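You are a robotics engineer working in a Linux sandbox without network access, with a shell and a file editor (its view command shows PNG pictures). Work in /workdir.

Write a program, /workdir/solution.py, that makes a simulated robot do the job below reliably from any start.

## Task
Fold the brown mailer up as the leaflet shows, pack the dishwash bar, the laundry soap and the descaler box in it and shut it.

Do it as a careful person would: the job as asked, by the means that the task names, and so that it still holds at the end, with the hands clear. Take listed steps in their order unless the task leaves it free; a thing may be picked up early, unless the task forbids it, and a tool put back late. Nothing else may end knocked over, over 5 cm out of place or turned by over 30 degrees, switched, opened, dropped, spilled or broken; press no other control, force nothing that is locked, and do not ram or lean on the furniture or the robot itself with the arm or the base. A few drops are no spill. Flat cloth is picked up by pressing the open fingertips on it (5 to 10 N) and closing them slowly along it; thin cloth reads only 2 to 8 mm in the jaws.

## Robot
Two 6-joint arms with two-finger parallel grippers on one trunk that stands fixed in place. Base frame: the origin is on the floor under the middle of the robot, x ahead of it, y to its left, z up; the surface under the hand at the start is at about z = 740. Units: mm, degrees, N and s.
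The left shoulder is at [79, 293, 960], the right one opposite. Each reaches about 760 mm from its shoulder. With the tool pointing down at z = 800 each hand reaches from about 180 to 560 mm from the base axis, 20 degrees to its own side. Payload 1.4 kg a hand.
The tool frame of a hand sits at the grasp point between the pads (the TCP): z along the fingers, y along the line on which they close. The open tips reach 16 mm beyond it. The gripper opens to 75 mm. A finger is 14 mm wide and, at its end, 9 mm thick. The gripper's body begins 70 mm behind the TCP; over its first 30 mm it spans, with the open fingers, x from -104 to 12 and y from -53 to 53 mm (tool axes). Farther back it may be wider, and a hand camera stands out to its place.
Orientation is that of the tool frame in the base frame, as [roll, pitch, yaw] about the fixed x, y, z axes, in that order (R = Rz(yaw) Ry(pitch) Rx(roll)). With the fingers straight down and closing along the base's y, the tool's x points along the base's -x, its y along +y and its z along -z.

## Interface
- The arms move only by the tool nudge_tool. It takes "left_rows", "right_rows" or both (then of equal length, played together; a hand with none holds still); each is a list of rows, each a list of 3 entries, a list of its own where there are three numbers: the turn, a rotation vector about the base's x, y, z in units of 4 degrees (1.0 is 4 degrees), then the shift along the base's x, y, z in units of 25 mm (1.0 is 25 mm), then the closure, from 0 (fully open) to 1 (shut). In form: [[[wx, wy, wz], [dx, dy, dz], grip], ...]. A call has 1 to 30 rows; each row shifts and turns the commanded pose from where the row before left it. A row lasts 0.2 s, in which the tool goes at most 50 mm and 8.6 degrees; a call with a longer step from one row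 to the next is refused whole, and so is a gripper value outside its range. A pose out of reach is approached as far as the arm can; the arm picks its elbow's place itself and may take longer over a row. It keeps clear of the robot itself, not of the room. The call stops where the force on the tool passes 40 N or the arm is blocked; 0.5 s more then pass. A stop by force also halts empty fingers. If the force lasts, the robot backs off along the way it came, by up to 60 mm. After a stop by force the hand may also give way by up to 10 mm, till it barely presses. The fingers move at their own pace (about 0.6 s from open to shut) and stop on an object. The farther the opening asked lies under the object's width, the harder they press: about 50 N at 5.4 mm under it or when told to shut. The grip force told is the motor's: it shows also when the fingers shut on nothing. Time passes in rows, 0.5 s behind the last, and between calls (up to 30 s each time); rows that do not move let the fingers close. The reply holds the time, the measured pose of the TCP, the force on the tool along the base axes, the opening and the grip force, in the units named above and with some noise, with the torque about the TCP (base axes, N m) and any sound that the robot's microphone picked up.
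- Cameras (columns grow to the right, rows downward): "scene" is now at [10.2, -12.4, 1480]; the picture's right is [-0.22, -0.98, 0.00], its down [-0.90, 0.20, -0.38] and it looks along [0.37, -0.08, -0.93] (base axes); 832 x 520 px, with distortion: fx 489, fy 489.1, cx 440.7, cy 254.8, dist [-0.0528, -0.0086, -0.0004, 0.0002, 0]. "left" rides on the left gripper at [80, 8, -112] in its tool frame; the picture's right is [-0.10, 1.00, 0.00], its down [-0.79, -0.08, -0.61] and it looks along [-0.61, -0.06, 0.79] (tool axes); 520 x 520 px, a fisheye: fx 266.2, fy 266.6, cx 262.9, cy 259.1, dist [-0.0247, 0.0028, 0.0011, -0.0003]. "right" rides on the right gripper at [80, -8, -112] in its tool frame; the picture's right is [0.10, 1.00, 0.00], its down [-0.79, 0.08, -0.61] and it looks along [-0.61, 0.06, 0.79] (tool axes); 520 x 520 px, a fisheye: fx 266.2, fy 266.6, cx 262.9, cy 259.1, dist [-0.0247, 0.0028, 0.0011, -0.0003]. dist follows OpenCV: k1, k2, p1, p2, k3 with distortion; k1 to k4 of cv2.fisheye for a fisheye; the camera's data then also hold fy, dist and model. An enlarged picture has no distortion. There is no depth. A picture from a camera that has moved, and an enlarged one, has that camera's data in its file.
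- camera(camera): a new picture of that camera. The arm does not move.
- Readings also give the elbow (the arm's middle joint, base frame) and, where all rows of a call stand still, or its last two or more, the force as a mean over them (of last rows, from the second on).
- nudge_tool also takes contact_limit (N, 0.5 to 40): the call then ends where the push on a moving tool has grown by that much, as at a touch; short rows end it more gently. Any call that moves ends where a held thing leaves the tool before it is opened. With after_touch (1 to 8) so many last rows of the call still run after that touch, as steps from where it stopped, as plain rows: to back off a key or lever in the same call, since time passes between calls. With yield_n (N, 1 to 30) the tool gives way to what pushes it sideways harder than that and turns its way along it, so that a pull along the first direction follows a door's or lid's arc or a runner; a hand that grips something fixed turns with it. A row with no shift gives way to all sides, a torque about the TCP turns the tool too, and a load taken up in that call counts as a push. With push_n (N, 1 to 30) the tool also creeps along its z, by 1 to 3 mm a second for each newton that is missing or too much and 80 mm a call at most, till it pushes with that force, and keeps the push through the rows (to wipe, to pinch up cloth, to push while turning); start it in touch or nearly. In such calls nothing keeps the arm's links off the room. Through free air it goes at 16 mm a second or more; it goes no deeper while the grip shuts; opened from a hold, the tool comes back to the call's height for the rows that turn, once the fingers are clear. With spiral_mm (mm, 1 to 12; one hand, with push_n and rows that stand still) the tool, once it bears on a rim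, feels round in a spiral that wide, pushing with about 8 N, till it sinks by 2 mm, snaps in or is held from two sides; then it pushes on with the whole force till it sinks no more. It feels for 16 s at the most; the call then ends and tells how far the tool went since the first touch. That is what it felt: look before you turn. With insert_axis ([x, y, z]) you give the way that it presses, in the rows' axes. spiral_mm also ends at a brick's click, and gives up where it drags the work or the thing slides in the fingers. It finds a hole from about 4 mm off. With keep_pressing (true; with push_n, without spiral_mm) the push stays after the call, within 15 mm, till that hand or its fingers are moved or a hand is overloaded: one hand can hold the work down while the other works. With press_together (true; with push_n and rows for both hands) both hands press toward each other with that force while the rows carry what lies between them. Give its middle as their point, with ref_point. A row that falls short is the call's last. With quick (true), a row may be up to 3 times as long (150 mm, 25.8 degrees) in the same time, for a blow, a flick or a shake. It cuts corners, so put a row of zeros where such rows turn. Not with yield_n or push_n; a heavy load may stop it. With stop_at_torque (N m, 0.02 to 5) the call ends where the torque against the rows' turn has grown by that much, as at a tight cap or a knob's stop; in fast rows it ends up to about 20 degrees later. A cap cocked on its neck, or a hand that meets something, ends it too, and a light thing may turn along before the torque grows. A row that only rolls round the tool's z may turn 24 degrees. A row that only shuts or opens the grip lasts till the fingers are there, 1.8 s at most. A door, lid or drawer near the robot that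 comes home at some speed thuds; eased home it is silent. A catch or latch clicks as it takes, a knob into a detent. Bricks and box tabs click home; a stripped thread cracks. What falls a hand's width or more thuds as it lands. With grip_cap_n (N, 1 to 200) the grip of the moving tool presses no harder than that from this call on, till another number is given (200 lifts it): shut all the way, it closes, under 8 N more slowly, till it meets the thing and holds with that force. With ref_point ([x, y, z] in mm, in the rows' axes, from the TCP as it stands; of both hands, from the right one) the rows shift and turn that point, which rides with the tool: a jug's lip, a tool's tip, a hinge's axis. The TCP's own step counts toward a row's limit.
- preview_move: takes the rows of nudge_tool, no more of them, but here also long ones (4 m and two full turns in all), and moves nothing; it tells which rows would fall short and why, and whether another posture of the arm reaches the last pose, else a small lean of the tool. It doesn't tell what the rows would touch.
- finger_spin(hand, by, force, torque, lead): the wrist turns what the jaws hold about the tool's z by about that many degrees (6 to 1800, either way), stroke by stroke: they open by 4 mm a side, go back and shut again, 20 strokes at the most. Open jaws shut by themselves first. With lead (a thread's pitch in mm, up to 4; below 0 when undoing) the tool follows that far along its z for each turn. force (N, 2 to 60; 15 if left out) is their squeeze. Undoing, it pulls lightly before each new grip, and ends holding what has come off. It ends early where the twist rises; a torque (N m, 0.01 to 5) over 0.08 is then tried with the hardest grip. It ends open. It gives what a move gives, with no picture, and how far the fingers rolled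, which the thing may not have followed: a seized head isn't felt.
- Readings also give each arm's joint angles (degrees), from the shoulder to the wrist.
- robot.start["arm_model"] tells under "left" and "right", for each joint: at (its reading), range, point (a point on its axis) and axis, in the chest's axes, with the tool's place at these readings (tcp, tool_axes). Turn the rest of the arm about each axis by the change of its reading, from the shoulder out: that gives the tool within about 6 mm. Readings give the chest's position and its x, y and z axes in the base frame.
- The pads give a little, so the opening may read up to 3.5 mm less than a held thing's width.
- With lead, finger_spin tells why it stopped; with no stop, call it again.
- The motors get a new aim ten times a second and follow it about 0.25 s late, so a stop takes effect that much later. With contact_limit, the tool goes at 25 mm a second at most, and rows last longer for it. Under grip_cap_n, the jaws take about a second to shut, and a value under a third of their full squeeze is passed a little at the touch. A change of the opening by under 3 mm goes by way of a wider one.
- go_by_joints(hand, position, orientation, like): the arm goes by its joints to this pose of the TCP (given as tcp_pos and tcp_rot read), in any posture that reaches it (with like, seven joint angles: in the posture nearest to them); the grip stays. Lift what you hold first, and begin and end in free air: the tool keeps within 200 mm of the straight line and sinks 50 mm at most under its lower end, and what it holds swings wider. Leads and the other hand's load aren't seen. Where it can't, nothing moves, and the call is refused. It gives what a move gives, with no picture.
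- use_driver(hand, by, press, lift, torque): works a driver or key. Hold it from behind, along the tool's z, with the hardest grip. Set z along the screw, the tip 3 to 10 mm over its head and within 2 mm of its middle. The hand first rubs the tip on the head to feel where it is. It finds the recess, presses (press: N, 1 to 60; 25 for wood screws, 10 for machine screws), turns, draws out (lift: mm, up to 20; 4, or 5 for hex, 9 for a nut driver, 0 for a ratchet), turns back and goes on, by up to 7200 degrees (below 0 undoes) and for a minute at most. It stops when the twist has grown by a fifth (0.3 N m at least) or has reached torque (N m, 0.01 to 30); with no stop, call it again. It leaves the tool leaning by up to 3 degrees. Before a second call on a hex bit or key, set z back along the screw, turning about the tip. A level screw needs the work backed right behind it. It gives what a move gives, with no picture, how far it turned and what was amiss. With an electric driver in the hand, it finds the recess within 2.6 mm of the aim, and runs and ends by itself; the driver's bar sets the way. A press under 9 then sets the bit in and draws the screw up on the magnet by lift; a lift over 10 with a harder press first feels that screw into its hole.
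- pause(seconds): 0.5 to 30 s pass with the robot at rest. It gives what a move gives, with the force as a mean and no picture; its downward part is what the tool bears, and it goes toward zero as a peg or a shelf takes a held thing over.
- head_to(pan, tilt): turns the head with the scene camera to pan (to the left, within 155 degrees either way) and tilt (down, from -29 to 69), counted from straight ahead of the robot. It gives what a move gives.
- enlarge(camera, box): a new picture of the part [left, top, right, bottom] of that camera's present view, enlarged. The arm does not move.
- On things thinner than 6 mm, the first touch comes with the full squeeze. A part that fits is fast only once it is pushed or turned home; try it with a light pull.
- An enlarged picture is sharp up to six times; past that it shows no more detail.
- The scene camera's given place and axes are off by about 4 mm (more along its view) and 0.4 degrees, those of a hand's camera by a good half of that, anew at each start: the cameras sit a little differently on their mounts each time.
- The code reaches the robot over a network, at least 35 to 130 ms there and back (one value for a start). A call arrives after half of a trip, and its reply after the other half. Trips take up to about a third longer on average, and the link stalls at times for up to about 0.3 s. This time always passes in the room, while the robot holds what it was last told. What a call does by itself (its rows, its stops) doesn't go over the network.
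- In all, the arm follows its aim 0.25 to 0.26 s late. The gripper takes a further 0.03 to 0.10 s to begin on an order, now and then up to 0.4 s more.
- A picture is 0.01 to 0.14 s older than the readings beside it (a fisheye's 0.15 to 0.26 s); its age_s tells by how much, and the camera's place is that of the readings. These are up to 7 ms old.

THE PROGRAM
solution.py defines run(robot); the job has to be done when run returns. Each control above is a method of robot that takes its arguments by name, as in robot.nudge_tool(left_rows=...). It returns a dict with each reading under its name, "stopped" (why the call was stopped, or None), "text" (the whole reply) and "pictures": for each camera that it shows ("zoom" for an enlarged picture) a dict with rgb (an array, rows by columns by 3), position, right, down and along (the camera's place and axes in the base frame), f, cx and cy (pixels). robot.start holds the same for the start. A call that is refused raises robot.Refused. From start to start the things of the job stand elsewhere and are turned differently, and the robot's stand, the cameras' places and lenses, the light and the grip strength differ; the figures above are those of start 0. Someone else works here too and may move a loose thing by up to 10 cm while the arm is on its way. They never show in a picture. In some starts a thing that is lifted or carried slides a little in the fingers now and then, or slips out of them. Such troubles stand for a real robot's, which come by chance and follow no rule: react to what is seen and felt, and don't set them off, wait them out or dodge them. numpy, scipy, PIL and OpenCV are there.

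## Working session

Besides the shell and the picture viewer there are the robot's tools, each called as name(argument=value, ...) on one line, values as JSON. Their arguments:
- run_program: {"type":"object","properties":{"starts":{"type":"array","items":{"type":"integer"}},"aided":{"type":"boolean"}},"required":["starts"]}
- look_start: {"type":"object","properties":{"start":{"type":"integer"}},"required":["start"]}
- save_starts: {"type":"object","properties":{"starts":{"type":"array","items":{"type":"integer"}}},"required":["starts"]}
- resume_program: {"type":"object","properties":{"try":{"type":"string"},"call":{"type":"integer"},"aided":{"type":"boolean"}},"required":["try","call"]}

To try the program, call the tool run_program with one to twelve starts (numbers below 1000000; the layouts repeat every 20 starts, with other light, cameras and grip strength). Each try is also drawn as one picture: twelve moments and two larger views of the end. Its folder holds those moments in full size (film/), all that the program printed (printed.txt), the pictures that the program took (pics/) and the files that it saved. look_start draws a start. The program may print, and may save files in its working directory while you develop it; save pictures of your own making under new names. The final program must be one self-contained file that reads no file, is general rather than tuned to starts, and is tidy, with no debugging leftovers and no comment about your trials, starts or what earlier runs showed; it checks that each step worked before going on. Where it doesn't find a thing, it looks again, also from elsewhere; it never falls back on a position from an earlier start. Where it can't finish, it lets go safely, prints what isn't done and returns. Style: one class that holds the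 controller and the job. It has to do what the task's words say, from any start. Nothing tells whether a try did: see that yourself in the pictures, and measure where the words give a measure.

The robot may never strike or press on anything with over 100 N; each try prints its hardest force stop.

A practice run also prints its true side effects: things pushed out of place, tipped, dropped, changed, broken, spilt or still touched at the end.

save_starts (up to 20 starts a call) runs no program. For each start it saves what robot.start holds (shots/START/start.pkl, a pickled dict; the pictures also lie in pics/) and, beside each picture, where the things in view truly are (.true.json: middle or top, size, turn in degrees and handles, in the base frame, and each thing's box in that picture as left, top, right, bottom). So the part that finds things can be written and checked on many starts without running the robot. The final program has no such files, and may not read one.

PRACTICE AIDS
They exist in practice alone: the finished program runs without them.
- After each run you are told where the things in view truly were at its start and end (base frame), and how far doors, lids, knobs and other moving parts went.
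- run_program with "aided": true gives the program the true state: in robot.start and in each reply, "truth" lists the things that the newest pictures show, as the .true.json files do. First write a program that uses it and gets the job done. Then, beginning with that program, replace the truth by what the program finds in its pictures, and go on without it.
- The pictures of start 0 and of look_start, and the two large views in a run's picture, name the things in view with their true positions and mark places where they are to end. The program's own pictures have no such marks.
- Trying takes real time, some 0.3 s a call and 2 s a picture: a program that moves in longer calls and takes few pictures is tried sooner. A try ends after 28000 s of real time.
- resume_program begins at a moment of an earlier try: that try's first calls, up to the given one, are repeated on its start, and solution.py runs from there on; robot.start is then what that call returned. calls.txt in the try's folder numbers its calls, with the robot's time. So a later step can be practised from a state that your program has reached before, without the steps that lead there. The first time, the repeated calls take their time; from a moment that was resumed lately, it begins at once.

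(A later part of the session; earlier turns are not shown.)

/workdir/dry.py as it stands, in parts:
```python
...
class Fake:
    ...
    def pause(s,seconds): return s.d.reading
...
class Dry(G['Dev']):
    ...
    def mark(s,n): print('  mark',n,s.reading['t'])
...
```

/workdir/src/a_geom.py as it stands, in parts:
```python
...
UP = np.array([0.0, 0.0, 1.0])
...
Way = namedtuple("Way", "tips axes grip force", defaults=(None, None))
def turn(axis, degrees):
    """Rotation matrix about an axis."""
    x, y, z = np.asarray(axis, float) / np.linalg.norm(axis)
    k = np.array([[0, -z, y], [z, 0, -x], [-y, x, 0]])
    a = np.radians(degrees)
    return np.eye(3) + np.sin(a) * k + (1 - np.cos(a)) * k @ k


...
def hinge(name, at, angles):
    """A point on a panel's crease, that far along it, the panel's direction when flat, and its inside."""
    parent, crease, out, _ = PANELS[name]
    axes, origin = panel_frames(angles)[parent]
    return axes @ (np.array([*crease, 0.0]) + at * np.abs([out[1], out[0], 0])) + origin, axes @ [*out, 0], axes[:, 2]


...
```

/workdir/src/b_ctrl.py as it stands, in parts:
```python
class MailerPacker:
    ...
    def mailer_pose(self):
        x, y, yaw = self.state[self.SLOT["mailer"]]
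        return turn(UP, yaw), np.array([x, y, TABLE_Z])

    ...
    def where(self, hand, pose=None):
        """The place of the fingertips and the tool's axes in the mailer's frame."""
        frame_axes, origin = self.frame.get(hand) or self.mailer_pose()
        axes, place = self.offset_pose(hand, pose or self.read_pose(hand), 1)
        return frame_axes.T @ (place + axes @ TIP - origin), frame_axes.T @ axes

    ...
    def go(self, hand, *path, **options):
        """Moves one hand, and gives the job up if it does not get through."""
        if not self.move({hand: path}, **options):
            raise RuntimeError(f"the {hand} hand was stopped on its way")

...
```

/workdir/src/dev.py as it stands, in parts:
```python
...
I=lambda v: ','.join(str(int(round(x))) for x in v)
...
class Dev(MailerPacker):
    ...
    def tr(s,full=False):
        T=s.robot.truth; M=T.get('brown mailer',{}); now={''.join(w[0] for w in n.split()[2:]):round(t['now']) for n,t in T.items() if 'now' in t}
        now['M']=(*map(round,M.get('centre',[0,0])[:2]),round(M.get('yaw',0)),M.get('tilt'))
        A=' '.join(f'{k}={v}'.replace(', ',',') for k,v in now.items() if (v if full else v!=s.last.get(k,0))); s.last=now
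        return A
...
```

```bash
cd /workdir; cat src/c_job.py; cat src/dev.py; cat dev/x1.py; cat build.py
```

```text
    # Getting ready

    def park(self, *hands):
        """Takes hands up and out to their own sides, clear of the scene camera's view."""
        poses = {}
        for hand in hands:
            if self.aim[hand][1][2] < 900:
                self.rise(hand, 150)
            rest = (np.diag([-1.0, 1, -1]), np.array([270.0, -SIDE[hand] * 480, 1000]))
            first, last = (self.inverse(hand, pose)[0] for pose in (self.aim[hand], rest))
            poses[hand] = []
            for share in (0.2, 0.45, 0.7, 1):
                axes, place = self.forward(hand, first + share * (last - first))[0]
                place[2] = max(place[2], min(self.aim[hand][1][2] + 150 * share, 960))
                poses[hand].append((Rotation.from_matrix(axes).as_matrix(), place, self.grip[hand]))
        self.send(poses)

    def find_mailer(self):
        self.park(*HANDS)
        for pan, tilt in ((-8, 60), (-25, 56), (12, 56)):
            self.reading = self.robot.head_to(pan=pan, tilt=tilt)
            self.state[self.SLOT["mailer"]] = [330, -140, -90]
            view = self.survey(span=240, twist=60)
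            if view:
                return view
        raise RuntimeError("the flat mailer is not found")

    def calibrate(self, hand):
        """Looks at the flat blank from several postures, which gives the arm's joint offsets."""
        s = SIDE[hand]
        square = turn(UP, -90 - self.state[20])
        measured = False
        for tips, spin, lean in (((50 * s, 110, 120), 0, 10), ((120 * s, 150, 80), 45 * s, 15), ((90 * s, 90, 90), -35 * s, 0)):
            tips = square @ tips
            self.go(hand, (tips, self.leaning(hand, [tips], square @ attitude(spin, lean)), 0.0))
            view = self.view_of(hand)
            if not measured and self.find_fingertips(hand, view):
                measured = True
                view = self.view_of(hand)
            if self.absorb(hand, view, 0.3) is None:
                self.look(hand)

    def stand_aside(self, hand, y=100, far=190, height=150):
        place = np.array([far * SIDE[hand], y, 150])
        self.travel(hand, place, self.leaning(hand, [place], attitude()), height=height)

    # Holding and sliding

    def hold_down(self, hand, place, axes, force=16.0, height=110, against=(0, 0)):
        """Pins the card to the table with the shut fingertips, leaning against a push that is to come."""
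        spot = np.array([*place, 3.0])
        axes = self.leaning(hand, [spot, spot + height * UP], axes)
        self.travel(hand, spot + 14 * UP, axes, 1.0, height)
        spot[2] = self.touch_down(hand, spot, axes)
        if spot[2] > 14:
            raise RuntimeError("something is in the way of the hand that is to hold the mailer")
        self.go(hand, Way(spot, axes, force=0.9 * force * (0.27 * np.array([*against, 0]) - UP)), step=12)
        self.press(hand, force)

    def slide_blank(self, target):
        """Slides the flat blank under both hands' fingertips to a place (x, y, yaw) in the base frame."""
        for _ in range(3):
            x, y, yaw = np.array(target) - self.state[self.SLOT["mailer"]]
            if np.hypot(x, y) < 15 and abs(yaw) < 6:
                return
            self.frame = {}
            shift = self.mailer_pose()[0].T @ [x, y, 0]
            square = turn(UP, -90 - self.state[20])
            spots = {hand: np.array([SIDE[hand] * 135, 98, 3.0]) for hand in HANDS}
            ways = {hand: [turn(UP, yaw * f) @ spots[hand] + shift * f for f in np.linspace(0, 1, 5)] for hand in HANDS}
            axes = {hand: self.leaning(hand, ways[hand] + [ways[hand][k] + 70 * UP for k in (0, -1)], square @ attitude()) for hand in HANDS}
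            self.move({hand: [(spots[hand] + 70 * UP, axes[hand], 1.0), (spots[hand] + 12 * UP, axes[hand])] for hand in HANDS})
            extra = {hand: (self.touch_down(hand, spots[hand], axes[hand]) - 3) * UP for hand in HANDS}
            for part in (slice(0, 4), slice(4, 5), slice(4, 5)):
                self.move({hand: [Way(p + extra[hand], axes[hand], force=-6 * UP) for p in ways[hand][part]] for hand in HANDS}, step=12)
                for hand in HANDS:
                    extra[hand] += np.clip(ways[hand][part][-1] - self.where(hand)[0], -12, 12) * [0.7, 0.7, 0]
            ends = {hand: self.where(hand)[0] for hand in HANDS}
            self.move({hand: [(ends[hand] + z * UP, axes[hand]) for z in (0, 10, 70)] for hand in HANDS}, step=25)
            across = ends["right"] - ends["left"]
            yaw = np.degrees(np.arctan2(across[1], across[0]))
            middle = (ends["right"] + ends["left"]) / 2 - turn(UP, yaw) @ [0, 98, 0]
            self.state[self.SLOT["mailer"]] += [*(self.mailer_pose()[0] @ middle)[:2], yaw]
            self.look("right", slack=15)

    def clear_of_tray(self, x, yaw, room=0.0):
        """The place at this x and yaw, as near the middle as may be, that leaves the blank room on its left."""
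        rim = (np.vstack([polygon for polygon, _, _ in RIMS.values()]) - [room, 0, 0]) @ turn(UP, yaw).T
        for y in range(-80, -300, -5):
            if all(np.hypot(*(rim + [x, y, 0] - place)[:, :2].T).min() > 82 for place, _ in self.products.values()):
                break
        return x, y, yaw

    # Folding

    def lift_edge(self, hand, name, at, length, axes, force):
        """Lifts a flap's free edge to some 30 degrees with the outer pad of the open gripper.

        A lying flap is bent up by friction alone, a little at a time: what stays of each bend
        lets the pad get a deeper hold. The force is what the crease takes at the edge.
        """
        root, out, up = hinge(name, at, self.angles)
        edge = root + length * out
        level = self.leaning(hand, [edge - 30 * out + 70 * UP, edge - 65 * out + 30 * UP], axes, np.cross(UP, out))
        bends, misses, caught = 0, 0, False
        while misses < 7:
            if not caught:
                tool = turn(np.cross(UP, out), (1.5, 0, 3)[misses % 3]) @ level
                squeeze = -out * (1.6 * force + 7 + 0.5 * misses)
                self.travel(hand, pad_way(edge + 7 * out + 50 * UP, tool, -out, 75).tips, tool, 0.0, 80)
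                self.look(hand, loose={name: 5})
                edge = root + length * out - 1.5 * UP
                beside = pad_way(edge + 7 * out, tool, -out, 75).tips
                self.go(hand, (beside + 8 * UP, tool))
                edge[2] += self.touch_down(hand, beside, tool) - beside[2]
            path = [pad_way(edge + 7 * out + UP, tool, -out, 75)] if caught else []
            self.go(hand, *path, *(pad_way(edge, tool, -out, 75, squeeze - press * UP) for press in (4, 4, 3)), step=10); self.note('lift sq',hand)
            angles = np.array([0.2, 0.6, 1]) * (21 if bends == 0 else 27)
            points = [edge + length * (swing(out, up, angle)[0] - out) for angle in angles]
            path = [pad_way(point, tool, -out, 75, squeeze) for point in points]
            self.go(hand, *path, step=25); self.note('lift',hand)
            caught = self.lag(hand) @ out > 0.4 * (self.aimed(hand) - path[-1].tips) @ -out
            bends, misses = bends + caught, misses + (not caught)
            if bends > 2:
                return tool
            away = [*(edge + 7 * out)[:2], points[-1][2]] if caught else points[-1] + 30 * UP
            self.go(hand, pad_way(away, tool, -out, 75), step=20)
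        raise RuntimeError(f"the {name} could not be lifted")

    def press_over(self, hand, name, at, length, tool, force, first, last, hold):
        """Pushes a raised flap on with the outer pad, which at first reaches hold mm below its edge."""
        root, out, up = hinge(name, at, self.angles)
        end = root - length * out
        leant = self.leaning(hand, [end, end + 70 * UP], turn(np.cross(UP, out), 20) @ tool)

        def way(angle):
            direction, onward = swing(out, up, angle)
            point = root + direction * length - np.interp(angle, [first, 75], [hold, 11]) * (UP if angle < 90 else direction)
            point[2] += np.interp(angle, [100, 178], [0, 3])
            share = np.interp(angle, [45, 80], [0, 1])
            axes = turn_by(turn_vector(leant @ tool.T) * np.interp(angle, [45, 120], [0, 1])) @ tool
            opening = np.interp(angle, [35, 75, 135, 165], [75, 42, 34, 22])
            return pad_way(point, axes, -out, opening, force * (share * onward - (1 - share) * 2 * out))

        self.go(hand, *map(way, np.linspace(first, last, 2 + (last - first) // 13)), step=12); self.note(name, *HANDS)

    def let_flap_go(self, hand, name, at):
        root, out, _ = hinge(name, at, self.angles)
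        tips, axes = self.where(hand)
        clear = root + 30 * out + 85 * UP
        self.go(hand, (tips + 5 * out + 20 * UP, axes), (clear, self.leaning(hand, [clear], axes)), step=25)
        self.rise(hand, 85)

    def crease_wing(self, hand):
        """Presses a wing over flat, from where it springs back to about square."""
        s, name = SIDE[hand], f"{hand} wing"
        self.stand_aside(hand)
        self.hold_down(OTHER[hand], (-52 * s, 180), attitude(0, 10, 90 - 90 * s), against=(s, 0))
        self.press_over(hand, name, 205, 53, self.lift_edge(hand, name, 205, 53, attitude(), 3), 3, 58, 170, 8)
        self.press(hand, 6)
        self.let_flap_go(hand, name, 205)
        self.angles[name] = 90.0

    def take_wing(self):
        """Grasps the right wing next to the lid; gives the tips' place and the tool's axes."""
        lid_axes, lid_origin = panel_frames(self.angles)["lid"]
        grasp = lid_origin + lid_axes @ [98, 158, 9]
        axes = self.leaning("right", [grasp, grasp + 70 * UP], attitude(0, 15 - grasp[2] / 6, 270), np.array([0, 1, 0]))
        self.travel("right", grasp + 70 * UP, axes, 0.2, grasp[2] + 70)
        self.look("right")
        lid_axes, lid_origin = panel_frames(self.angles)["lid"]
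        grasp = lid_origin + lid_axes @ [98, 158, 9]
        self.go("right", (grasp, axes))
        self.go("right", (grasp, axes, 1.0))
        if self.reading["right_gripper_width"] < 0.8:
            raise RuntimeError("the wing is not in the jaws")
        return self.where("right")[0], axes

    def leave_wing(self, slack):
        self.go("right", (*self.where("right"), 0.6))
        self.rise("right", 170)
        self.look("right", slack=slack, loose={"back": 8, "lid": 10, "left back ear": 8, "right back ear": 8})

    def raise_back_wall(self):
        """Draws the lid forward by its right wing, so that the back wall folds up under it."""
        self.stand_aside("right")
        self.hold_down("left", (25, 15), attitude(-180, 30, 0), force=20, height=90, against=(0, 1))
        tips, axes = self.take_wing()
        root, out, up = hinge("back", 98, {})
        lever = tips - root - 63 * out

        def way(angle, y=0.0, z=0.0):
            rotation = turn([1, 0, 0], np.interp(angle, [0, 30, 110, 150], [0, 12, 15, 34]))
            return Way(root + 63 * swing(out, up, angle)[0] + rotation @ lever, rotation @ axes, None, np.array([0, y, z]))

        def crease():
            tips, held = self.where("right")
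            return tips - held @ axes.T @ lever - root

        angle, share, tries = 0, 1.0, 0
        while angle < 108:
            aim = min(angle + 17, 122)
            pull = [np.interp(aim, [0, 30, 60, 100, 125], part) for part in ([0, -4, -8, -10, -6], [6, 6, 4, 0, -8])]
            self.go("right", way(aim, *share * np.array(pull)), step=15)
            before, angle = angle, np.degrees(np.arctan2(crease()[2], crease()[1]))
            share = min(share + 0.15, 1.6) if angle < before + 8 else max(share - 0.1, 1.0)
            tries += 1
            if tries > 14:
                raise RuntimeError("the back wall does not fold")
        self.go("right", way(angle, -3, -13), step=15); self.note('z','right')
        self.go("left", ([-10, -10, 60], attitude(-180, 30, 0)), ([-100, -20, 150], attitude(-150, 30, 0))); self.note('z','right')
        self.go("right", way(124, -4, -12), way(133, -3, -11), step=15); self.note('z','right')
        self.press("right", 21, 6, np.array([0, -0.3, -1]))
        _, y, z = crease()
        angle = 180 - np.degrees(np.arcsin(np.clip(z / 63, 0.3, 1)))
        root[1] += y - 63 * heading(angle)[0]
        self.go("right", *map(way, np.linspace(angle, 86, 6), (-2, -2, -2, -1, 0, 0), (-6, -3, -1, 0, 0, 0)), step=15); self.note('rest %d'%angle,'right')
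        self.angles.update({"back": 78.0, "lid": -78.0, "left back ear": -12.0, "right back ear": -12.0})
        self.leave_wing(8)

    def drag_to_work_place(self):
        """Drags the blank by its wing to where the hands have room at its front and sides."""
        target = self.clear_of_tray(*WORK_PLACE, 5)
        for _ in range(3):
            x, y, yaw = target - self.state[self.SLOT["mailer"]]
            if abs(x) < 10 and abs(y) < 15 and abs(yaw) < 6:
                return
            tips, axes = self.take_wing()
            shift = self.mailer_pose()[0].T @ [x, y, 0]
            ends = [(turn(UP, yaw * f) @ tips + shift * f - 3 * UP, turn(UP, yaw * f) @ axes) for f in (0.33, 0.67, 1)]
            self.go("right", *ends, step=25)
            self.go("right", (2 * ends[-1][0] - self.where("right")[0] + 3 * UP, ends[-1][1]))
            self.state[self.SLOT["mailer"]], self.frame = target, {}; self.note('carry','right')
            self.leave_wing(12)

    def start_front_wall(self):
        """Pins the front wall and lifts the floor off the table, which leaves the wall at a slant."""
        self.stand_aside("left", -70, 250)
        tips, axes = self.take_wing()
        pin = np.array([-60, -90])
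        self.travel("left", [*pin, 80], self.leaning("left", [[*pin, 3], [*pin, 80]], attitude(-90, 10, 0)), 1.0, 80)
        self.look("left")
        self.hold_down("left", pin, attitude(-90, 10, 0), force=18, height=80)
        front, back = hinge("front", 98, {})[0], hinge("back", 98, {})[0]
        wall = hinge("lid", 98, self.angles)[0] - back

        def way(angle, pull=3):
            floor, link, tool = (turn([1, 0, 0], share * angle) for share in (1, 0.85, 0.45))
            return Way(front + floor @ (back - front) + link @ wall + tool @ (tips - back - wall), tool @ axes,
                       None, pull * link @ wall / 63)

        self.go("right", *map(way, np.linspace(11, 66, 6)), step=20); self.note('floor', *HANDS)
        self.reading = self.robot.pause(seconds=5)
        self.go("right", way(52, 1), way(40, 1), step=20); self.note('floor', *HANDS)
        place, held = self.where("left")
        self.go("left", (place + [0, -5, 60], held), (place + [-90, -5, 80], held), step=25)
        self.go("right", way(20, 0), way(0, 0), step=20)
        self.angles["front"] = 35.0
        self.leave_wing(8); self.note('floor', 'right')

    def raise_front_wall(self):
        """Presses the slanting front wall over, nearly in line with the pin."""
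        self.hold_down("right", (32, 18), attitude(42, 20, 178), force=17, height=140, against=(0, -1))
< truncated lines 264-292 >
...n ear of a standing wall far round, from where it springs back to about square."""
        name, s = f"{hand} {end} ear", SIDE[hand]
        sense = 1 if end == "back" else -1
        spins = [-18 * s, -32 * s, -62 * s] if end == "back" else [-55 * s, 0, 20 * s]

        lean = np.eye(3)

        def way(angle, gap, force=0, height=None):
            root, out, up = hinge(name, 95 * sense, self.angles)
            direction, onward = swing(out, up, angle)
            axes = lean @ attitude(np.interp(angle, [0, 90, 152], spins), 7 + 7 * sense, 90 + 35 * s)
            tips = root + 42 * direction - (gap + max(0, -20 * axes[:, 2] @ onward)) * onward
            return Way(np.array([*tips[:2], height or tips[2]]), axes, 1.0, force * onward)

        first, gap = min(self.angles.get(name, 0), 40) - 5, 24 if end == "back" else 38
        lean = self.lean_for(hand, [way(first, gap + 5, 0, 100), way(first, gap + 5), way(90, 9), way(165, 9)])
        self.travel(hand, *way(first, gap, 0, 100)[:3], 100)
        self.look(hand, loose={end: 8, name: 8})
        self.go(hand, way(first, gap), way(first, 15, 1.5), step=25)
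        self.follow(hand, [way(angle, 9, 1.5) for angle in np.linspace(first, 155, 13)[1:]], 2); self.note(name, hand)
        self.reading = self.robot.pause(seconds=8)
        self.go(hand, way(135, 9), way(105, 9), step=25)
        self.rise(hand, 100)
        self.angles[name] = 90.0; self.note(name,hand)

    def grasp(self, hand, tips, axes, what):
        """Lowers the open fingers over card and shuts them; gives the place of their tips."""
        self.go(hand, (tips, axes))
        self.go(hand, (tips, axes, 1.0)); self.note('grasp', hand)
        if self.reading[f"{hand}_gripper_width"] < 0.8:
            raise RuntimeError(f"the {what} is not in the jaws")
        return self.where(hand)[0]

    def stand_side(self, hand):
        """Tips the mailer by its front wall, to get a finger under a side flap, and bends that up."""
        holder, s = OTHER[hand], SIDE[hand]
        root, out, up = hinge(f"{hand} outer", -25, self.angles)
        wedge = attitude(0, 25, 90 + 90 * s)
        self.travel(hand, root + 150 * out + 70 * UP, wedge, 1.0)
        front, back = hinge("front", -60 * s, {})[0], hinge("back", -60 * s, {})[0]

        def hold(angle):
            return front + 44 * swing(np.array([0, -1, 0]), UP, angle)[0]

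        axes = self.leaning(holder, [hold(80), hold(80) + 60 * UP], attitude(-90 * s, 20, 90 - 90 * s))
        self.travel(holder, hold(80) + 55 * UP, axes, 0.4)
        self.look(holder, loose={"front": 6})
        slant = self.angles["front"]
        axes = turn([1, 0, 0], 90 - slant) @ axes
        tips = self.grasp(holder, hold(slant), axes, "front wall")
        tilt, upright = turn([1, 0, 0], -13), turn([1, 0, 0], slant - 93)
        self.go(holder, (back + tilt @ (tips - back), tilt @ axes), step=20); self.note('tilt', holder)
        self.go(hand, (root + 150 * out + 4 * UP, wedge), (root + 108 * out + 4 * UP, wedge), step=25); self.note('under', hand)

        def way(angle, force=1.0):
            direction, onward = swing(out, up, angle)
            return Way(root + 112 * direction - 4 * onward, wedge, 1.0, force * onward)

        self.move({holder: [(tips, axes), Way(tips, axes, None, -5 * UP)], hand: [way(10), way(20)]}, step=20); self.note('set', *HANDS)
        self.go(hand, *map(way, (35, 50, 65, 80, 88)), step=25); self.note('up', *HANDS)
        self.go(holder, Way(front + upright @ (tips - front), upright @ axes, None, -8 * UP), step=15); self.note('upright', *HANDS)
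        self.reading = self.robot.pause(seconds=30)
        self.go(holder, (tips + 0.6 * (front + upright @ (tips - front) - tips), turn([1, 0, 0], slant - 87) @ axes))
        self.go(hand, *(way(angle, 0) for angle in (60, 40, 25)), (root + 150 * out + 50 * UP, wedge), step=25)
        self.rise(hand, 130)
        self.let_go(holder); self.note('rel', hand)
        self.angles.update({f"{hand} outer": 35.0, f"{hand} top": 5.0, f"{hand} inner": 2.0, "front": 84.0})

    def hold_wall(self, hand, end):
        """Grasps an ear of a wall and sets it on the floor, which holds that wall upright."""
        name, sense = f"{hand} {end} ear", 1 if end == "back" else -1

        def place(angle):
            root, out, up = hinge(name, 102 * sense, {**self.angles, end: angle})
            return root + 40 * swing(out, up, self.angles[name])[0]

        axes = attitude(0, 10)
        ways = [(place(75), axes), (place(75) + 60 * UP, axes), (place(92) - 6 * UP, turn([sense, 0, 0], 20) @ axes)]
        axes = self.lean_for(hand, ways, np.array([0, 1, 0])) @ axes
        self.travel(hand, place(75) + 60 * UP, axes, 0.4, 100)
        self.look(hand, loose={end: 8, name: 8})
        slant = self.angles[end]
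        tips = self.grasp(hand, place(slant), axes, name) - place(slant)
        self.go(hand, *(Way(tips + place(min(angle, 92)), turn([sense, 0, 0], angle - slant) @ axes, None, -force * UP)
                        for angle, force in (((slant + 92) / 2, 4), (96, 10), (96, 15))), step=15); self.note('held', hand)
        self.angles[end] = 92.0

    def let_go(self, hand, grip=0.5, height=100):
        self.go(hand, self.where(hand))
        self.go(hand, (*self.where(hand), grip))
        self.rise(hand, height)

    def roll_side(self, hand):
        """Rolls the inner wall over the ears and pinches it."""
        root, out, up = hinge(f"{hand} outer", -10, self.angles)
        top = root + 63 * up - 4 * out

        def way(point, lean, opening, force=None):
            ahead = np.interp((point - root) @ out, [20, 100], [12, 0])
            return pad_way(point, turn(np.cross(UP, out), lean) @ attitude(0, ahead), out, opening, force)

        self.travel(hand, *way(root + 130 * out + 130 * up, 15, 75)[:3], 130)
        self.look(hand, slack=8, loose={f"{hand} outer": 8})
        self.go(hand, way(root + 126 * out + 50 * up, 15, 75))
        path = [way(root + 116 * swing(out, up, a)[0] + 7 * out, 15, 75, -2 * out) for a in range(30, 91, 15)]
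        self.go(hand, *path, step=20); self.note('b1', hand)
        for a in range(105, 166, 15):
            direction, onward = swing(out, up, a)
            point = top + 48 * direction - 5 * onward
            self.go(hand, way(point, 15, float(np.clip((root - point) @ out + 16, 12, 75)), 3 * onward), step=20)
        self.note('b165', hand)
        self.go(hand, way(root - 42 * out + 68 * up, 20, 58, -3 * UP), step=12); self.note('w', hand)
        for inward, height, lean, force in ((38, 66, 20, 3), (28, 62, 20, 5), (24, 55, 15, 6), (20, 48, 10, 6), (15, 42, 5, 5), (11, 36, 0, 4)):
            self.go(hand, way(root - inward * out + height * up, lean, inward + 2, -force * UP - 5 * out), step=10); self.note('w%d' % height, hand)
            if height == 55: self.reading = self.robot.pause(seconds=8)
        self.go(hand, way(root - 8 * out + 30 * up, 0, 10, -4 * UP - 5 * out)._replace(grip=1.0)); self.note('pinch', hand); self.mark('pinch')
        self.reading = self.robot.pause(seconds=2); self.note('wait', hand)
        self.go(hand, (*self.where(hand), 0.75)); self.note('open', hand)
        self.go(hand, (*self.where(hand), 0.5)); self.note('open', hand)
    def note(self,*a): pass
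import pickle, base64, zlib
np.set_printoptions(precision=1,suppress=True,linewidth=220)
I=lambda v: ','.join(str(int(round(x))) for x in v)
class Spy:
    def __init__(s,robot,n0=0): s.r=robot; s.n=n0; s.start=robot.start; s.Refused=robot.Refused; s.truth={}; s.log=[]; s.eat(robot.start)
    def eat(s,r):
        for t in r.get('truth',[]): s.truth[t['name']]=dict(t,n=s.n)
    def __getattr__(s,k):
        def f(**kw):
            r=getattr(s.r,k)(**kw); s.n+=1; s.eat(r); s.log.append((s.n,k,{a:b for a,b in r.items() if a not in('pictures','arm_model')}))
            if r.get('stopped'): print('   STOP',s.n,r['stopped'][:200])
            for l in r['text'].split('\n'):
                if 'out of reach' in l: print('   SHORT',s.n,l[:230])
                if 'sound' in l.lower() or 'click' in l or 'thud' in l: print('   SOUND',s.n,l[:200])
            return r
        return f
def draw(view,pose,angles,fit=None,k=1.5):
    im=cv2.resize(np.asarray(view['rgb']),None,fx=k,fy=k,interpolation=cv2.INTER_CUBIC); F=panel_frames(angles)
    for n,(V,_,_) in RIMS.items():
        r,o=F[n]; u=(project(view,(V@r.T+o)@pose[0].T+pose[1])+.5)*k-.5
        cv2.polylines(im,[np.round(np.clip(u,-4000,4000)*8).astype(np.int32)],True,(0,255,255),1,cv2.LINE_AA,3)
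    if fit:
        for p,g,l in zip(fit['pixels'],fit['good'],fit['lit']):
            if l: cv2.circle(im,tuple(np.round((p+.5)*k-.5).astype(int).tolist()),1,(0,0,255) if g else (255,0,0),-1)
    return im
KEEP=('state','covariance','angles','aim','grip','frame','mount','tip_shift')
class Dev(MailerPacker):
    def __init__(s,robot,saved=None):
        if saved is None: super().__init__(Spy(robot)); return
        D=pickle.loads(zlib.decompress(base64.b64decode(saved))); s.robot=Spy(robot,D.pop('n')); s.reading=D.pop('reading'); s.robot.start=dict(robot.start,arm_model=D.pop('arm_model')); s.__dict__.update(D)
    def mark(s,name):
        D={k:v for k,v in s.__dict__.items() if k not in('robot','reading')}; D.update(n=s.robot.n,arm_model=s.robot.start['arm_model'],reading={k:v for k,v in s.reading.items() if k not in('pictures','truth','text')})
        open(f'mark_{name}.txt','w').write(f'{s.robot.n} '+base64.b64encode(zlib.compress(pickle.dumps(D))).decode()); print('MARK',name,s.robot.n,'t',s.reading['t'],s.tr(True))
    last={}
    def tr(s,full=False):
        T=s.robot.truth; M=T.get('brown mailer',{}); now={''.join(w[0] for w in n.split()[2:]):round(t['now']) for n,t in T.items() if 'now' in t}
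        now['M']=(*map(round,M.get('centre',[0,0])[:2]),round(M.get('yaw',0)),M.get('tilt'))
        A=' '.join(f'{k}={v}'.replace(', ',',') for k,v in now.items() if (v if full else v!=s.last.get(k,0))); s.last=now
        return A
    quiet=()
    def note(s,tag,*hands):
        if tag.split()[0] in s.quiet: return
        print(s.robot.n,tag,*[f"{h[0]}:{I(s.where(h)[0])} lag{I(s.lag(h))} F{I(s.mailer_pose()[0].T@s.reading[h+'_contact_force'])} w{s.reading[h+'_gripper_width']}" for h in hands],s.tr())
    cheat=False
    def true_angles(s):
        N={'front':'front wall','back':'back wall','lid':'lid','tuck':'tuck'}
        for h in HANDS: N.update({f'{h} back ear':f'{h} back ear',f'{h} front ear':f'{h} front ear',f'{h} wing':f'{h} lid wing',f'{h} outer':f'{h} outer wall',f'{h} top':f'{h} wall top',f'{h} inner':f'{h} inner wall'})
        return {k:s.a(v) for k,v in N.items() if s.a(v) is not None}
    def absorb(s,camera,view,slack,loose=None,others=()):
        if s.cheat: s.angles.update(s.true_angles()); loose={n:1. for n in s.angles}
        p=s.mailer_pose(); A=dict(s.angles); f=super().absorb(camera,view,slack,loose,others)
        pickle.dump(({k:v for k,v in view.items() if k not in('light','brown','red','busy','black')},p,A,f,s.true_angles(),s.robot.truth.get('brown mailer')),open(f'v{s.robot.n:03d}.pkl','wb'))
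        if f is None: print('  look',s.robot.n,camera,'FAILED'); cv2.imwrite(f'f{s.robot.n:03d}.jpg',draw(view,p,A)[...,::-1]); return f
        cv2.imwrite(f'f{s.robot.n:03d}.jpg',draw(view,f['pose'],f['angles'],f)[...,::-1])
        if 'look' not in s.quiet or f['share']<.66: print('  look',s.robot.n,camera,f['found'],'%.2f'%f['share'],'M',I(s.state[18:]),' '.join(''.join(w[0] for w in n.split())+'=%.0f'%a for n,a in s.angles.items() if a))
        return f
    def touch_down(s,hand,place,axes,depth=15.):
        z=super().touch_down(hand,place,axes,depth)
        if 'touch' not in s.quiet: print('  touch',hand,np.array(place,float),'%.1f'%(z-place[2]),'lean %.0f'%np.degrees(np.arccos(-axes[2,2])),'Fz',s.reading[hand+'_contact_force'][2])
        return z
    def find_fingertips(s,hand,view):
        r=super().find_fingertips(hand,view)
        if not r: print('  tips',hand,r)
        return r
    def shot(s,P=(0,0,40),half=200):
        v=s.view_of('scene'); R,t=s.mailer_pose(); c=R@np.array(P,float)+t
        s.enlarged('scene',v,[c+[0,half,0],c-[0,half,0]],0)
    def send(s,poses,step=45.,restarts=4,moving=None,**o):
        r=super().send(poses,step,restarts,moving,**o); W={}
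        for h in HANDS:
            R,t=s.frame.get(h) or s.mailer_pose(); a,p=s.offset_pose(h,s.aim[h],1); W[h]=(s.where(h)[0],R.T@(p+a@TIP-t))
        s.robot.log[-1][2]['where']=W; return r
    def inspect(s,*o):
        super().inspect(*o); T=s.true_angles(); bad={n:(round(a),round(T[n])) for n,a in s.angles.items() if abs(a-T.get(n,a))>4}
        if bad: print('  inspect',s.robot.n,'seen/true',bad)
    def a(s,n): return s.robot.truth.get('brown mailer '+n,{}).get('now')
    def done(s): pickle.dump(s.robot.log,open('log.pkl','wb'))
STEPS=['slid','wings','z','start','front','ears','stood','held','rolled']
def main(d):
    todo=STEPS[STEPS.index(d.key.split(':')[1])+1:] if d.key else STEPS
    for step in todo:
        d.quiet=('look','lift','touch','right','left','carry')+(('press',) if step in('wings','ears','stood','start') else ())
        if step=='slid':
            view=d.find_mailer()
            d.products={n:find_product(view,n,(450,180),330) for n in PRODUCTS}
            d.calibrate('right'); d.park('right'); d.calibrate('left')
            d.slide_blank(d.clear_of_tray(float(np.clip(d.state[18]-80,310,355)),-58))
        if step=='wings': d.crease_wing('right'); d.crease_wing('left')
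        if step=='z': d.raise_back_wall()
        if step=='start': d.drag_to_work_place(); d.start_front_wall()
        if step=='front': d.raise_front_wall()
        if step=='ears': d.fold_ears('left'); d.inspect(); d.fold_ears('right'); d.inspect()
        if step=='stood': d.stand_side('right')
        if step=='held': d.hold_wall('left','back')
        if step=='rolled': d.roll_side('right')
        if step in('wings','z','start','front','stood'): d.inspect()
        d.mark(step)
import sys,glob,os
# build.py experiment [run:mark ...]
s=''.join(open(f).read() for f in sorted(glob.glob('src/[a-x]_*.py')))+open('src/dev.py').read()
saved={}
for a in sys.argv[2:]:
    r,m=a.split(':'); run=sorted(glob.glob(f'runs/{r}*'))[0]; n,b=open(f'{run}/mark_{m}.txt').read().split(); saved[a]=b; print('resume',os.path.basename(run),n)
s+=f'\nSAVED={saved!r}\n'+open(f'dev/{sys.argv[1]}.py').read()+'''
def run(robot):
    key=None
    if SAVED:
        def off(k):
            r=pickle.loads(zlib.decompress(base64.b64decode(SAVED[k])))['reading']
            return abs(r['t']-robot.start['t'])+sum(np.abs(np.array(r[h+'_tcp_pos'])-robot.start[h+'_tcp_pos']).sum() for h in HANDS)
        key=min(SAVED,key=off)
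    d=Dev(robot,SAVED.get(key)); d.key=key
    try: main(d)
    except RuntimeError as e: print('GAVE UP',e); d.note('end',*HANDS)
    finally: d.done()
'''
open('solution.py','w').write(s); compile(s,'s','exec')
```

```bash
cd /workdir; sed -n 262,295p src/c_job.py; cat dev/x2.py; cat ed.py dry.py lg.py tmp/m.py; ls runs | tail -30; ls start0 start0/pics
```

```text
        """Presses the slanting front wall over, nearly in line with the pin."""
        self.hold_down("right", (32, 18), attitude(42, 20, 178), force=17, height=140, against=(0, -1))
        root, out, up = hinge("front", -65, self.angles)
        tool = attitude(-90, 30, 0)

        def beside():
            return pad_way(root + 62.3 * swing(out, up, self.angles["front"])[0] + 10 * out - 18 * UP, tool, -out, 75).tips

        self.travel("left", beside() + 60 * UP, tool, 0.0, 75)
        self.look("left", loose={"front": 8})
        self.go("left", (beside(), tool))
        self.press_over("left", "front", -65, 62.3, tool, 4.5, int(self.angles["front"]), 138, 18)
        self.press("left", 12, 1.6, np.array([0, 0.3, -1]))
        low = self.where("left")[0][2] - 2.5
        for _ in range(8):
            self.go("left", (self.aimed("left") + [0, 0.6, -2], self.where("left", self.aim["left"])[1])); self.note('fp', 'left')
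            if self.where("left")[0][2] < low or self.reading["left_contact_force"][2] > 22:
                break
        self.reading = self.robot.pause(seconds=5)
        self.let_flap_go("left", "front", -65)
        self.angles.update({"front": 87.0, "left front ear": -18.0, "right front ear": -18.0})

    def fold_ears(self, hand):
        s = SIDE[hand]
        self.stand_aside(hand, 0, 230)
        self.hold_down(OTHER[hand], (-55 * s, -32), attitude(0, 20, 90 - 80 * s), force=18, height=140)
        self.fold_ear(hand, "front")
        self.fold_ear(hand, "back")

    def fold_ear(self, hand, end):
        """Pushes an ear of a standing wall far round, from where it springs back to about square."""
        name, s = f"{hand} {end} ear", SIDE[hand]
        sense = 1 if end == "back" else -1
        spins = [-18 * s, -32 * s, -62 * s] if end == "back" else [-55 * s, 0, 20 * s]
def main(d):
    hand='right'; root,out,up=hinge('right outer',-10,d.angles)
    d.go(hand,d.where(hand))
    p,ax=d.where(hand)
    def fine(t): print(t,[d.a('right '+n) for n in('outer wall','wall top','inner wall')],d.reading['right_gripper_width'],'z',I(d.where(hand)[0]),'F',d.reading['right_contact_force'][2])
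    p[2]=61
    d.go(hand,(d.where(hand)[0],ax,.82),(p,ax),step=25); fine('up')
    d.go(hand,Way(p,ax,1.,-2*out),grip_cap_n=15); fine('shut')
    for f in (12,20,26,30,34):
        d.go(hand,Way(p,ax,1.,-2*out-f*UP),step=4); fine(f)
    d.mark('wiped')
    def way(lean,z,gap,force=None):
        c,s,_=heading(lean)
        return pad_way(np.array([*(p+4.5*out)[:2],z]),turn(np.cross(UP,out),lean)@ax,-out,9*c+(68-z)*s+gap,force)
    d.go(hand,d.where(hand))
    d.go(hand,way(0,52,9),way(24,50,6),way(40,51,4,-2*out),way(40,45,0,-15*UP-3*out),step=30,grip_cap_n=200); fine('c')
    d.press(hand,25,1.)
    d.go(hand,d.where(hand)); fine('e')
    d.go(hand,(*d.where(hand),.4)); fine('open')
class Ed:
    def __init__(s,f): s.f=f; s.s=open(f).read()
    def r(s,a,b,n=1):
        assert s.s.count(a)>=1,('missing',a); assert n==0 or s.s.count(a)==n,('count',s.s.count(a),a); s.s=s.s.replace(a,b); return s
    def cut(s,a,b,new):
        i=s.s.index(a); j=s.s.index(b,i) if b else len(s.s); s.s=s.s[:i]+new+s.s[j:]; return s
    def w(s): open(s.f,'w').write(s.s)
# dry run of solution.py (dev build) with an ideal arm and no sight
import coll,sys,os,pickle,zlib,base64,runpy,numpy as np,traceback
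from scipy.spatial.transform import Rotation as Rot
G=runpy.run_path('/workdir/solution.py'); G=G['run'].__globals__
os.makedirs('/tmp/dry',exist_ok=True); os.chdir('/tmp/dry')
S=pickle.load(open('/workdir/shots/14/start.pkl','rb'))
LIMIT=int(sys.argv[1]) if len(sys.argv)>1 else 32
class Fake:
    Refused=Exception
    def __init__(s): s.start=S
    def nudge_tool(s,**kw):
        d=s.d; r=dict(d.reading); r.update(stopped=None,text=''); n=0
        n=len(kw.get('left_rows') or kw['right_rows']); pose={h:d.read_pose(h) for h in('left','right')}; worst=(999,); bad={}
        for k in range(n):
            for h in pose:
                rows=kw.get(h+'_rows')
                if not rows: continue
                R,p=pose[h]; w,t,g=rows[k]
                assert np.linalg.norm(w)*4<8.6 and np.linalg.norm(t)*25<50 and -1e-9<=g<=1+1e-9,(w,t,g)
                R=Rot.from_rotvec(np.array(w)*4,degrees=True).as_matrix()@R; p=p+25*np.array(t); pose[h]=R,p
                if k%2==1 or k==n-1:
                    q,m=d.inverse(h,(R,p))
                    if m>1: bad[h]=('row',k,p.round(),q.round(),round(m,1))
                    r[h+'_joint angles']=list(np.insert(q,2,0)); d.reading=dict(r)
                r[h+'_tcp_pos']=p; r[h+'_tcp_rot']=Rot.from_matrix(R).as_euler('xyz',degrees=True); r[h+'_gripper_width']=max(75*(1-g),2.); r[h+'_contact_force']=np.zeros(3)
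            if k%2==1 or k==n-1: worst=min(worst,coll.clearance(S['arm_model'],*[np.array(r[h+'_joint angles'])[coll.J] for h in pose],*[r[h+'_gripper_width'] for h in pose])+(k,))
        where=[f.name for f in traceback.extract_stack() if f.name not in('<module>','main','go','move','send','f','nudge_tool')]
        if bad: print('   DRY reach',bad,where)
        if worst[0]<LIMIT-8: print('   DRY near',worst,where)
        r['t']=round(r['t']+.2*n+.6,1); return r
    def pause(s,seconds): return s.d.reading
    def head_to(s,**k): return s.d.reading
class Dry(G['Dev']):
    def look(s,*a,**k): return {'share':1}
    def move(s,paths,step=45.,**o):
        A=s.__dict__.setdefault('cmd',{h:(s.inverse(h,s.aim[h])[0],s.grip[h]) for h in s.aim}); worst=(999,)
        for k,st in enumerate(zip(*paths.values())):
            for h,w in zip(paths,st):
                w=G['Way'](*w); f=None if w.force is None else s.mailer_pose()[0]@w.force
                A[h]=(s.inverse(h,s.offset_pose(h,s.to_base(h,w.tips,w.axes),-1,f))[0],A[h][1] if w.grip is None else w.grip)
            worst=min(worst,coll.clearance(S['arm_model'],A['left'][0],A['right'][0],75*(1-A['left'][1]),75*(1-A['right'][1]))+(k,))
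        if worst[0]<LIMIT: print('   DRY aims near',worst,[f.name for f in traceback.extract_stack() if f.name not in('<module>','main','go','move')])
        return super().move({h:[G['Way'](*w)._replace(force=None) for w in p] for h,p in paths.items()},step,**o)
    def send(s,poses,*a,**k):
        if traceback.extract_stack()[-2].name!='move': s.__dict__.pop('cmd',None)
        return super().send(poses,*a,**k)
    def press(s,h,f,seconds=1,*a,**k): assert seconds<=6 and 1<=f<=30,(f,seconds)
    def inspect(s,*o):
        s.park('left','right')
    def shot(s,*a,**k): pass
    def a(s,n): return 80.
    def note(s,*a): pass
    def mark(s,n): print('  mark',n,s.reading['t'])
    def lag(s,h): return s.where(h)[0]
    def touch_down(s,h,p,a,depth=9): s.go(h,(p,a)); return p[2]
for key,b in G['SAVED'].items():
    f=Fake(); d=Dry(f,b); f.d=d; d.key=key; d.aim={h:d.read_pose(h) for h in d.aim}; print('dry',key)
    try: G['main'](d)
    except RuntimeError as e: print('GAVE UP',e,[f.name for f in traceback.extract_tb(e.__traceback__)[1:]])
import pickle,sys,glob,numpy as np
from scipy.spatial.transform import Rotation as Rot
np.set_printoptions(precision=1,suppress=True,linewidth=220)
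run=sorted(glob.glob('runs/*'))[-1] if sys.argv[1]=='last' else sorted(glob.glob(f'runs/{sys.argv[1]}*'))[0]
L=pickle.load(open(run+'/log.pkl','rb')); h=sys.argv[2]; a,b=int(sys.argv[3]),int(sys.argv[4])
M=None
for i,tag,r in L:
    for t in r.get('truth',[]):
        if t['name']=='brown mailer': M=t
    if not a<=i<=b or h+'_tcp_pos' not in r: continue
    MR=Rot.from_euler('z',M['yaw'],degrees=True).as_matrix(); MO=np.r_[M['centre'][:2],740]
    R=Rot.from_euler('xyz',r[h+'_tcp_rot'],degrees=True).as_matrix(); p=np.array(r[h+'_tcp_pos'])
    A={''.join(w[0] for w in t['name'].split()[2:]):t['now'] for t in r.get('truth',[]) if abs(t.get('now',0))>.25}
    W=r.get('where',{}).get(h)
    print(i,r['t'],*(('aim',W[1],'tip',W[0]) if W else ('read',MR.T@(p+16*R[:,2]-MO))),'F',MR.T@r[h+'_contact_force'],'w',r[h+'_gripper_width'],M['centre'][:2],M['yaw'],A,(r['stopped'] or '')[:30])
import sys,glob
from PIL import Image
run=sorted(glob.glob(f'runs/{sys.argv[1]}*'))[0]; w=int(sys.argv[2]); ims=[Image.open(f'{run}/f{int(n):03d}.jpg') for n in sys.argv[3:]]
ims=[i.resize((w,int(w*i.height/i.width)),Image.LANCZOS) for i in ims]; c=min(3,len(ims)); H=max(i.height for i in ims)
W=Image.new('RGB',(w*c,H*((len(ims)+c-1)//c)))
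for k,i in enumerate(ims): W.paste(i,(k%c*w,k//c*H))
W.save('tmp/m.png')
072_start14
073_start14
074_start14
075_start14
076_start14
077_start14
078_start14
079_start14
080_start14
081_start14
082_start14
083_start14
084_start14
085_start14
086_start14
087_start14
088_start14
089_start14
090_start14
091_start14
092_start14
093_start14
094_start14
095_start14
096_start14
097_start14
098_start14
099_start14
100_start14
101_start14
start0:
pics

start0/pics:
000_left.json
000_left.png
000_right.json
000_right.png
000_scene.json
000_scene.png
```

```bash
cd /workdir; cat runs/101_start14/printed.txt | head -20; cat runs/094_start14/printed.txt | head -20; ls runs/094_start14/mark* runs/092_start14/mark*
cat > dev/x2.py <<'E'
def main(d):
    hand='right'; root,out,up=hinge('right outer',-10,d.angles)
    d.go(hand,d.where(hand))
    p,ax=d.where(hand)
    def fine(t): print(t,[d.a('right '+n) for n in('outer wall','wall top','inner wall')],d.reading['right_gripper_width'],'z',I(d.where(hand)[0]),'F',I(d.mailer_pose()[0].T@d.reading['right_contact_force']),'lean %.0f'%np.degrees(np.arcsin(d.where(hand)[1][0,2])),d.tr())
    p[2]=52
    d.go(hand,(d.where(hand)[0],ax,.84),(p,ax),step=25); fine('up')
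    d.go(hand,Way(p,ax,1.,-2*out),grip_cap_n=35); fine('shut')
    c=np.array([p[0]+4.5,p[1],66.])
    for a in (6,12,18,24,30):
        R=turn(np.cross(out,UP),a)
        d.go(hand,Way(c+R@(p-c),R@ax,1.,-8*UP),step=9); fine(a)
    d.mark('wrung')
    d.go(hand,(*d.where(hand),.6)); fine('open')
    d.reading=d.robot.pause(seconds=3); d.go(hand,d.where(hand)); fine('wait')
E
python3 build.py x2 094_start14:full && python3 dry.py 30
```

```text
up [89.9, 69.3, 109.5] 13.3 z 104,-11,60 F -0.8
shut [90.0, 68.6, 111.3] 8.4 z 101,-11,61 F 1.5
12 [90.0, 68.5, 111.5] 8.4 z 101,-11,60 F 8.8
20 [90.0, 68.4, 111.5] 8.4 z 101,-11,59 F 14.4
26 [90.0, 68.5, 111.5] 8.4 z 102,-11,59 F 19.1
30 [90.0, 68.5, 111.5] 8.4 z 102,-11,59 F 21.4
34 [90.0, 68.5, 111.5] 8.4 z 102,-10,58 F 24.9
MARK wiped 275 t 473.0 row=90 riw=112 rfe=90 lbe=90 rwt=68 lfe=89 bw=91 llw=95 M=(373,-144,-104,0)
c [86.7, 62.7, 81.3] 23.4 z 104,-9,46 F 7.8
278 press 11.3 r:101,-12,44 lag-12,-8,19 F9,2,25 w23.9 row=87 riw=80 rfe=89 rwt=65 M=(372,-144,-104,0)
e [86.7, 65.4, 77.6] 24.2 z 100,-11,47 F 5.2
open [74.7, 51.7, 65.0] 45.3 z 101,-11,47 F 1.2
265 open r:91,-12,40 lag4,-4,1 F5,2,0 w29.4 rwt=87 riw=58 row=89 lbe=90 rfe=90 lfe=89 fw=85 M=(372,-144,-104,0)
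266 low r:91,-12,16 lag8,-6,4 F3,-2,11 w27.6 rwt=88 riw=72
267 full r:101,-12,17 lag10,-5,3 F-1,-1,8 w8.6 rwt=70 riw=110 row=90
MARK full 267 t 464.8 rwt=70 riw=110 row=90 lbe=90 rfe=90 lfe=89 bw=91 llw=95 fw=85 M=(372,-144,-104,0)
269 up r:101,-11,17 lag10,-5,0 F0,-1,2 w8.5 
270 down r:101,-11,17 lag10,-5,3 F1,-3,8 w8.5 
271 cap r:100,-12,17 lag10,-5,3 F2,-3,8 w9.5 
272 down r:100,-12,16 lag9,-5,4 F2,-3,13 w9.5 
273 down r:100,-12,16 lag9,-6,6 F3,-2,19 w9.5 rwt=71 riw=109
274 open r:103,-12,17 lag3,0,2 F2,-2,4 w18.1 riw=108
275 open r:105,-12,18 lag2,0,1 F1,0,0 w44.9 rwt=72 M=(373,-144,-104,0)
runs/092_start14/mark_ears.txt
runs/092_start14/mark_held.txt
runs/092_start14/mark_pinch.txt
runs/092_start14/mark_rolled.txt
runs/092_start14/mark_stood.txt
runs/094_start14/mark_full.txt
resume 094_start14 267
dry 094_start14:full
up [80.0, 80.0, 80.0] 12.000000000000002 z 101,-12,52 F 0,0,0 lean -1 M=(0,0,0,None)
shut [80.0, 80.0, 80.0] 2.0 z 101,-12,52 F 0,0,0 lean -1 
6 [80.0, 80.0, 80.0] 2.0 z 102,-12,52 F 0,0,0 lean 5 
12 [80.0, 80.0, 80.0] 2.0 z 104,-12,51 F 0,0,0 lean 11 
18 [80.0, 80.0, 80.0] 2.0 z 105,-12,51 F 0,0,0 lean 17 
24 [80.0, 80.0, 80.0] 2.0 z 107,-12,51 F 0,0,0 lean 23 
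30 [80.0, 80.0, 80.0] 2.0 z 109,-12,52 F 0,0,0 lean 29 
  mark wrung 472.6
open [80.0, 80.0, 80.0] 30.0 z 109,-12,52 F 0,0,0 lean 29 
wait [80.0, 80.0, 80.0] 30.0 z 109,-12,52 F 0,0,0 lean 29 
```

resume_program(try="094_start14", call=267, aided=true)

```text
start 14: the program ran to its end; ended at 482 s after 11 calls; force stops 0; side effects: parcel left back ear is still touched; picture: runs/102_start14/film.png
truly, at the start (base frame, mm): brown mailer middle [324.0, -141.0, 741.0], turned -85.0 degrees; dishwash bar middle [511.0, 231.0, 752.0], turned 101.0 degrees; brown mailer inside top [328.0, -141.0, 743.0], turned -85.0 degrees; laundry soap middle [428.0, 210.0, 752.0], turned 104.0 degrees; descaler box middle [346.0, 190.0, 752.0], turned 107.0 degrees; brown mailer left outer wall middle [312.0, -2.0, 741.0], turned to 0.0 degrees (shut 90.0, open 0.0); brown mailer back wall middle [422.0, -132.0, 741.0], turned to -0.0 degrees (shut 90.0, open 0.0); brown mailer front wall middle [227.0, -150.0, 741.0], turned to 0.0 degrees (shut 90.0, open 0.0); brown mailer left wall top middle [309.0, 33.0, 741.0], turned to 0.0 degrees (shut 90.0, open 0.0); brown mailer left back ear middle [409.0, 2.0, 741.0], turned to 0.0 degrees (shut 90.0, open 0.0); brown mailer left front ear middle [216.0, -15.0, 741.0], turned to -0.0 degrees (shut 90.0, open 0.0); bath cleaner card middle [246.0, 574.0, 778.0], turned -90.0 degrees; shelf divider middle [310.0, 397.0, 775.0], turned 0.0 degrees; brown mailer left inner wall middle [306.0, 67.0, 741.0], turned to 0.0 degrees (shut 90.0, open 0.0); shelf divider middle [360.0, 397.0, 775.0], turned 0.0 degrees; brown mailer right outer wall middle [336.0, -280.0, 741.0], turned to 0.0 degrees (shut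 90.0, open 0.0)
truly, at the end (base frame, mm): brown mailer middle [373.0, -145.0, 741.0], turned -103.0 degrees; dishwash bar middle [511.0, 231.0, 752.0], turned 101.0 degrees; brown mailer inside top [377.0, -146.0, 743.0], turned -103.0 degrees; laundry soap middle [428.0, 210.0, 752.0], turned 104.0 degrees; descaler box middle [346.0, 190.0, 752.0], turned 107.0 degrees; brown mailer right wall top middle [350.0, -247.0, 805.0], turned to 79.4 degrees (shut 90.0, open 0.0); brown mailer right inner wall middle [350.0, -244.0, 775.0], turned to 99.8 degrees (shut 90.0, open 0.0); brown mailer left back ear middle [432.0, -51.0, 771.0], turned to 89.9 degrees (shut 90.0, open 0.0); brown mailer right outer wall middle [349.0, -250.0, 773.0], turned to 90.2 degrees (shut 90.0, open 0.0); brown mailer right front ear middle [311.0, -238.0, 774.0], turned to 90.2 degrees (shut 90.0, open 0.0); brown mailer left front ear middle [359.0, -33.0, 774.0], turned to 88.8 degrees (shut 90.0, open 0.0); brown mailer left outer wall middle [405.0, -9.0, 742.0], turned to 0.4 degrees (shut 90.0, open 0.0); brown mailer left wall top middle [413.0, 25.0, 742.0], turned to 0.1 degrees (shut 90.0, open 0.0); brown mailer front wall middle [306.0, -129.0, 773.0], turned to 84.7 degrees (shut 90.0, open 0.0); brown mailer left inner wall middle [421.0, 59.0, 742.0], turned to -0.0 degrees (shut 90.0, open 0.0); brown mailer back wall middle [437.0, -160.0, 773.0], turned to 91.3 degrees (shut 90.0, open 0.0)
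truly, parts that move: brown mailer left outer wall turns from 90 (shut) to 0 (open) degrees: 0 at the start, 0 to 0.4 on the way, 0.4 at the end; brown mailer back wall turns from 90 (shut) to 0 (open) degrees: -0 at the start, -0 to 91.4 on the way, 91.3 at the end; brown mailer front wall turns from 90 (shut) to 0 (open) degrees: 0 at the start, 0 to 84.7 on the way, 84.7 at the end; brown mailer left wall top turns from 90 (shut) to 0 (open) degrees: 0 at the start, 0 to 0.1 on the way, 0.1 at the end; brown mailer left back ear turns from 90 (shut) to 0 (open) degrees: 0 at the start, 0 to 90.3 on the way, 89.9 at the end; brown mailer left front ear turns from 90 (shut) to 0 (open) degrees: -0 at the start, -0 to 88.8 on the way, 88.8 at the end; brown mailer left inner wall turns from 90 (shut) to 0 (open) degrees: 0 at the start, 0 to 0 on the way, -0 at the end; brown mailer right outer wall turns from 90 (shut) to 0 (open) degrees: 0 at the start, 0 to 90.4 on the way, 90.2 at the end
up [89.3, 69.7, 101.0] 11.8 z 103,-11,51 F 0,0,-1 lean -1 row=89 riw=101 M=(373,-145,-103,0)
shut [90.0, 68.8, 111.2] 8.0 z 101,-9,51 F 0,1,0 lean -1 row=90 riw=111 rwt=69
6 [90.1, 69.9, 110.2] 9.1 z 103,-9,50 F 3,0,3 lean 4 riw=110 rwt=70
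12 [90.4, 73.3, 106.8] 10.1 z 103,-10,50 F 3,-1,6 lean 9 riw=107 rwt=73
18 [90.4, 77.5, 102.7] 12.1 z 103,-10,49 F 3,1,5 lean 15 riw=103 rwt=78
24 [90.4, 78.9, 101.4] 13.6 z 104,-10,49 F 1,2,8 lean 21 riw=101 rwt=79
30 [90.4, 79.4, 100.9] 15.3 z 104,-10,49 F 3,0,10 lean 27 
MARK wrung 275 t 476.4 row=90 riw=101 rfe=90 lbe=90 rwt=79 lfe=89 bw=91 llw=95 M=(373,-145,-103,0)
open [90.4, 79.4, 99.8] 30.1 z 103,-11,49 F 0,1,0 lean 26 riw=100 fw=85
wait [90.2, 79.4, 99.8] 30.1 z 103,-11,49 F -1,1,0 lean 26
```

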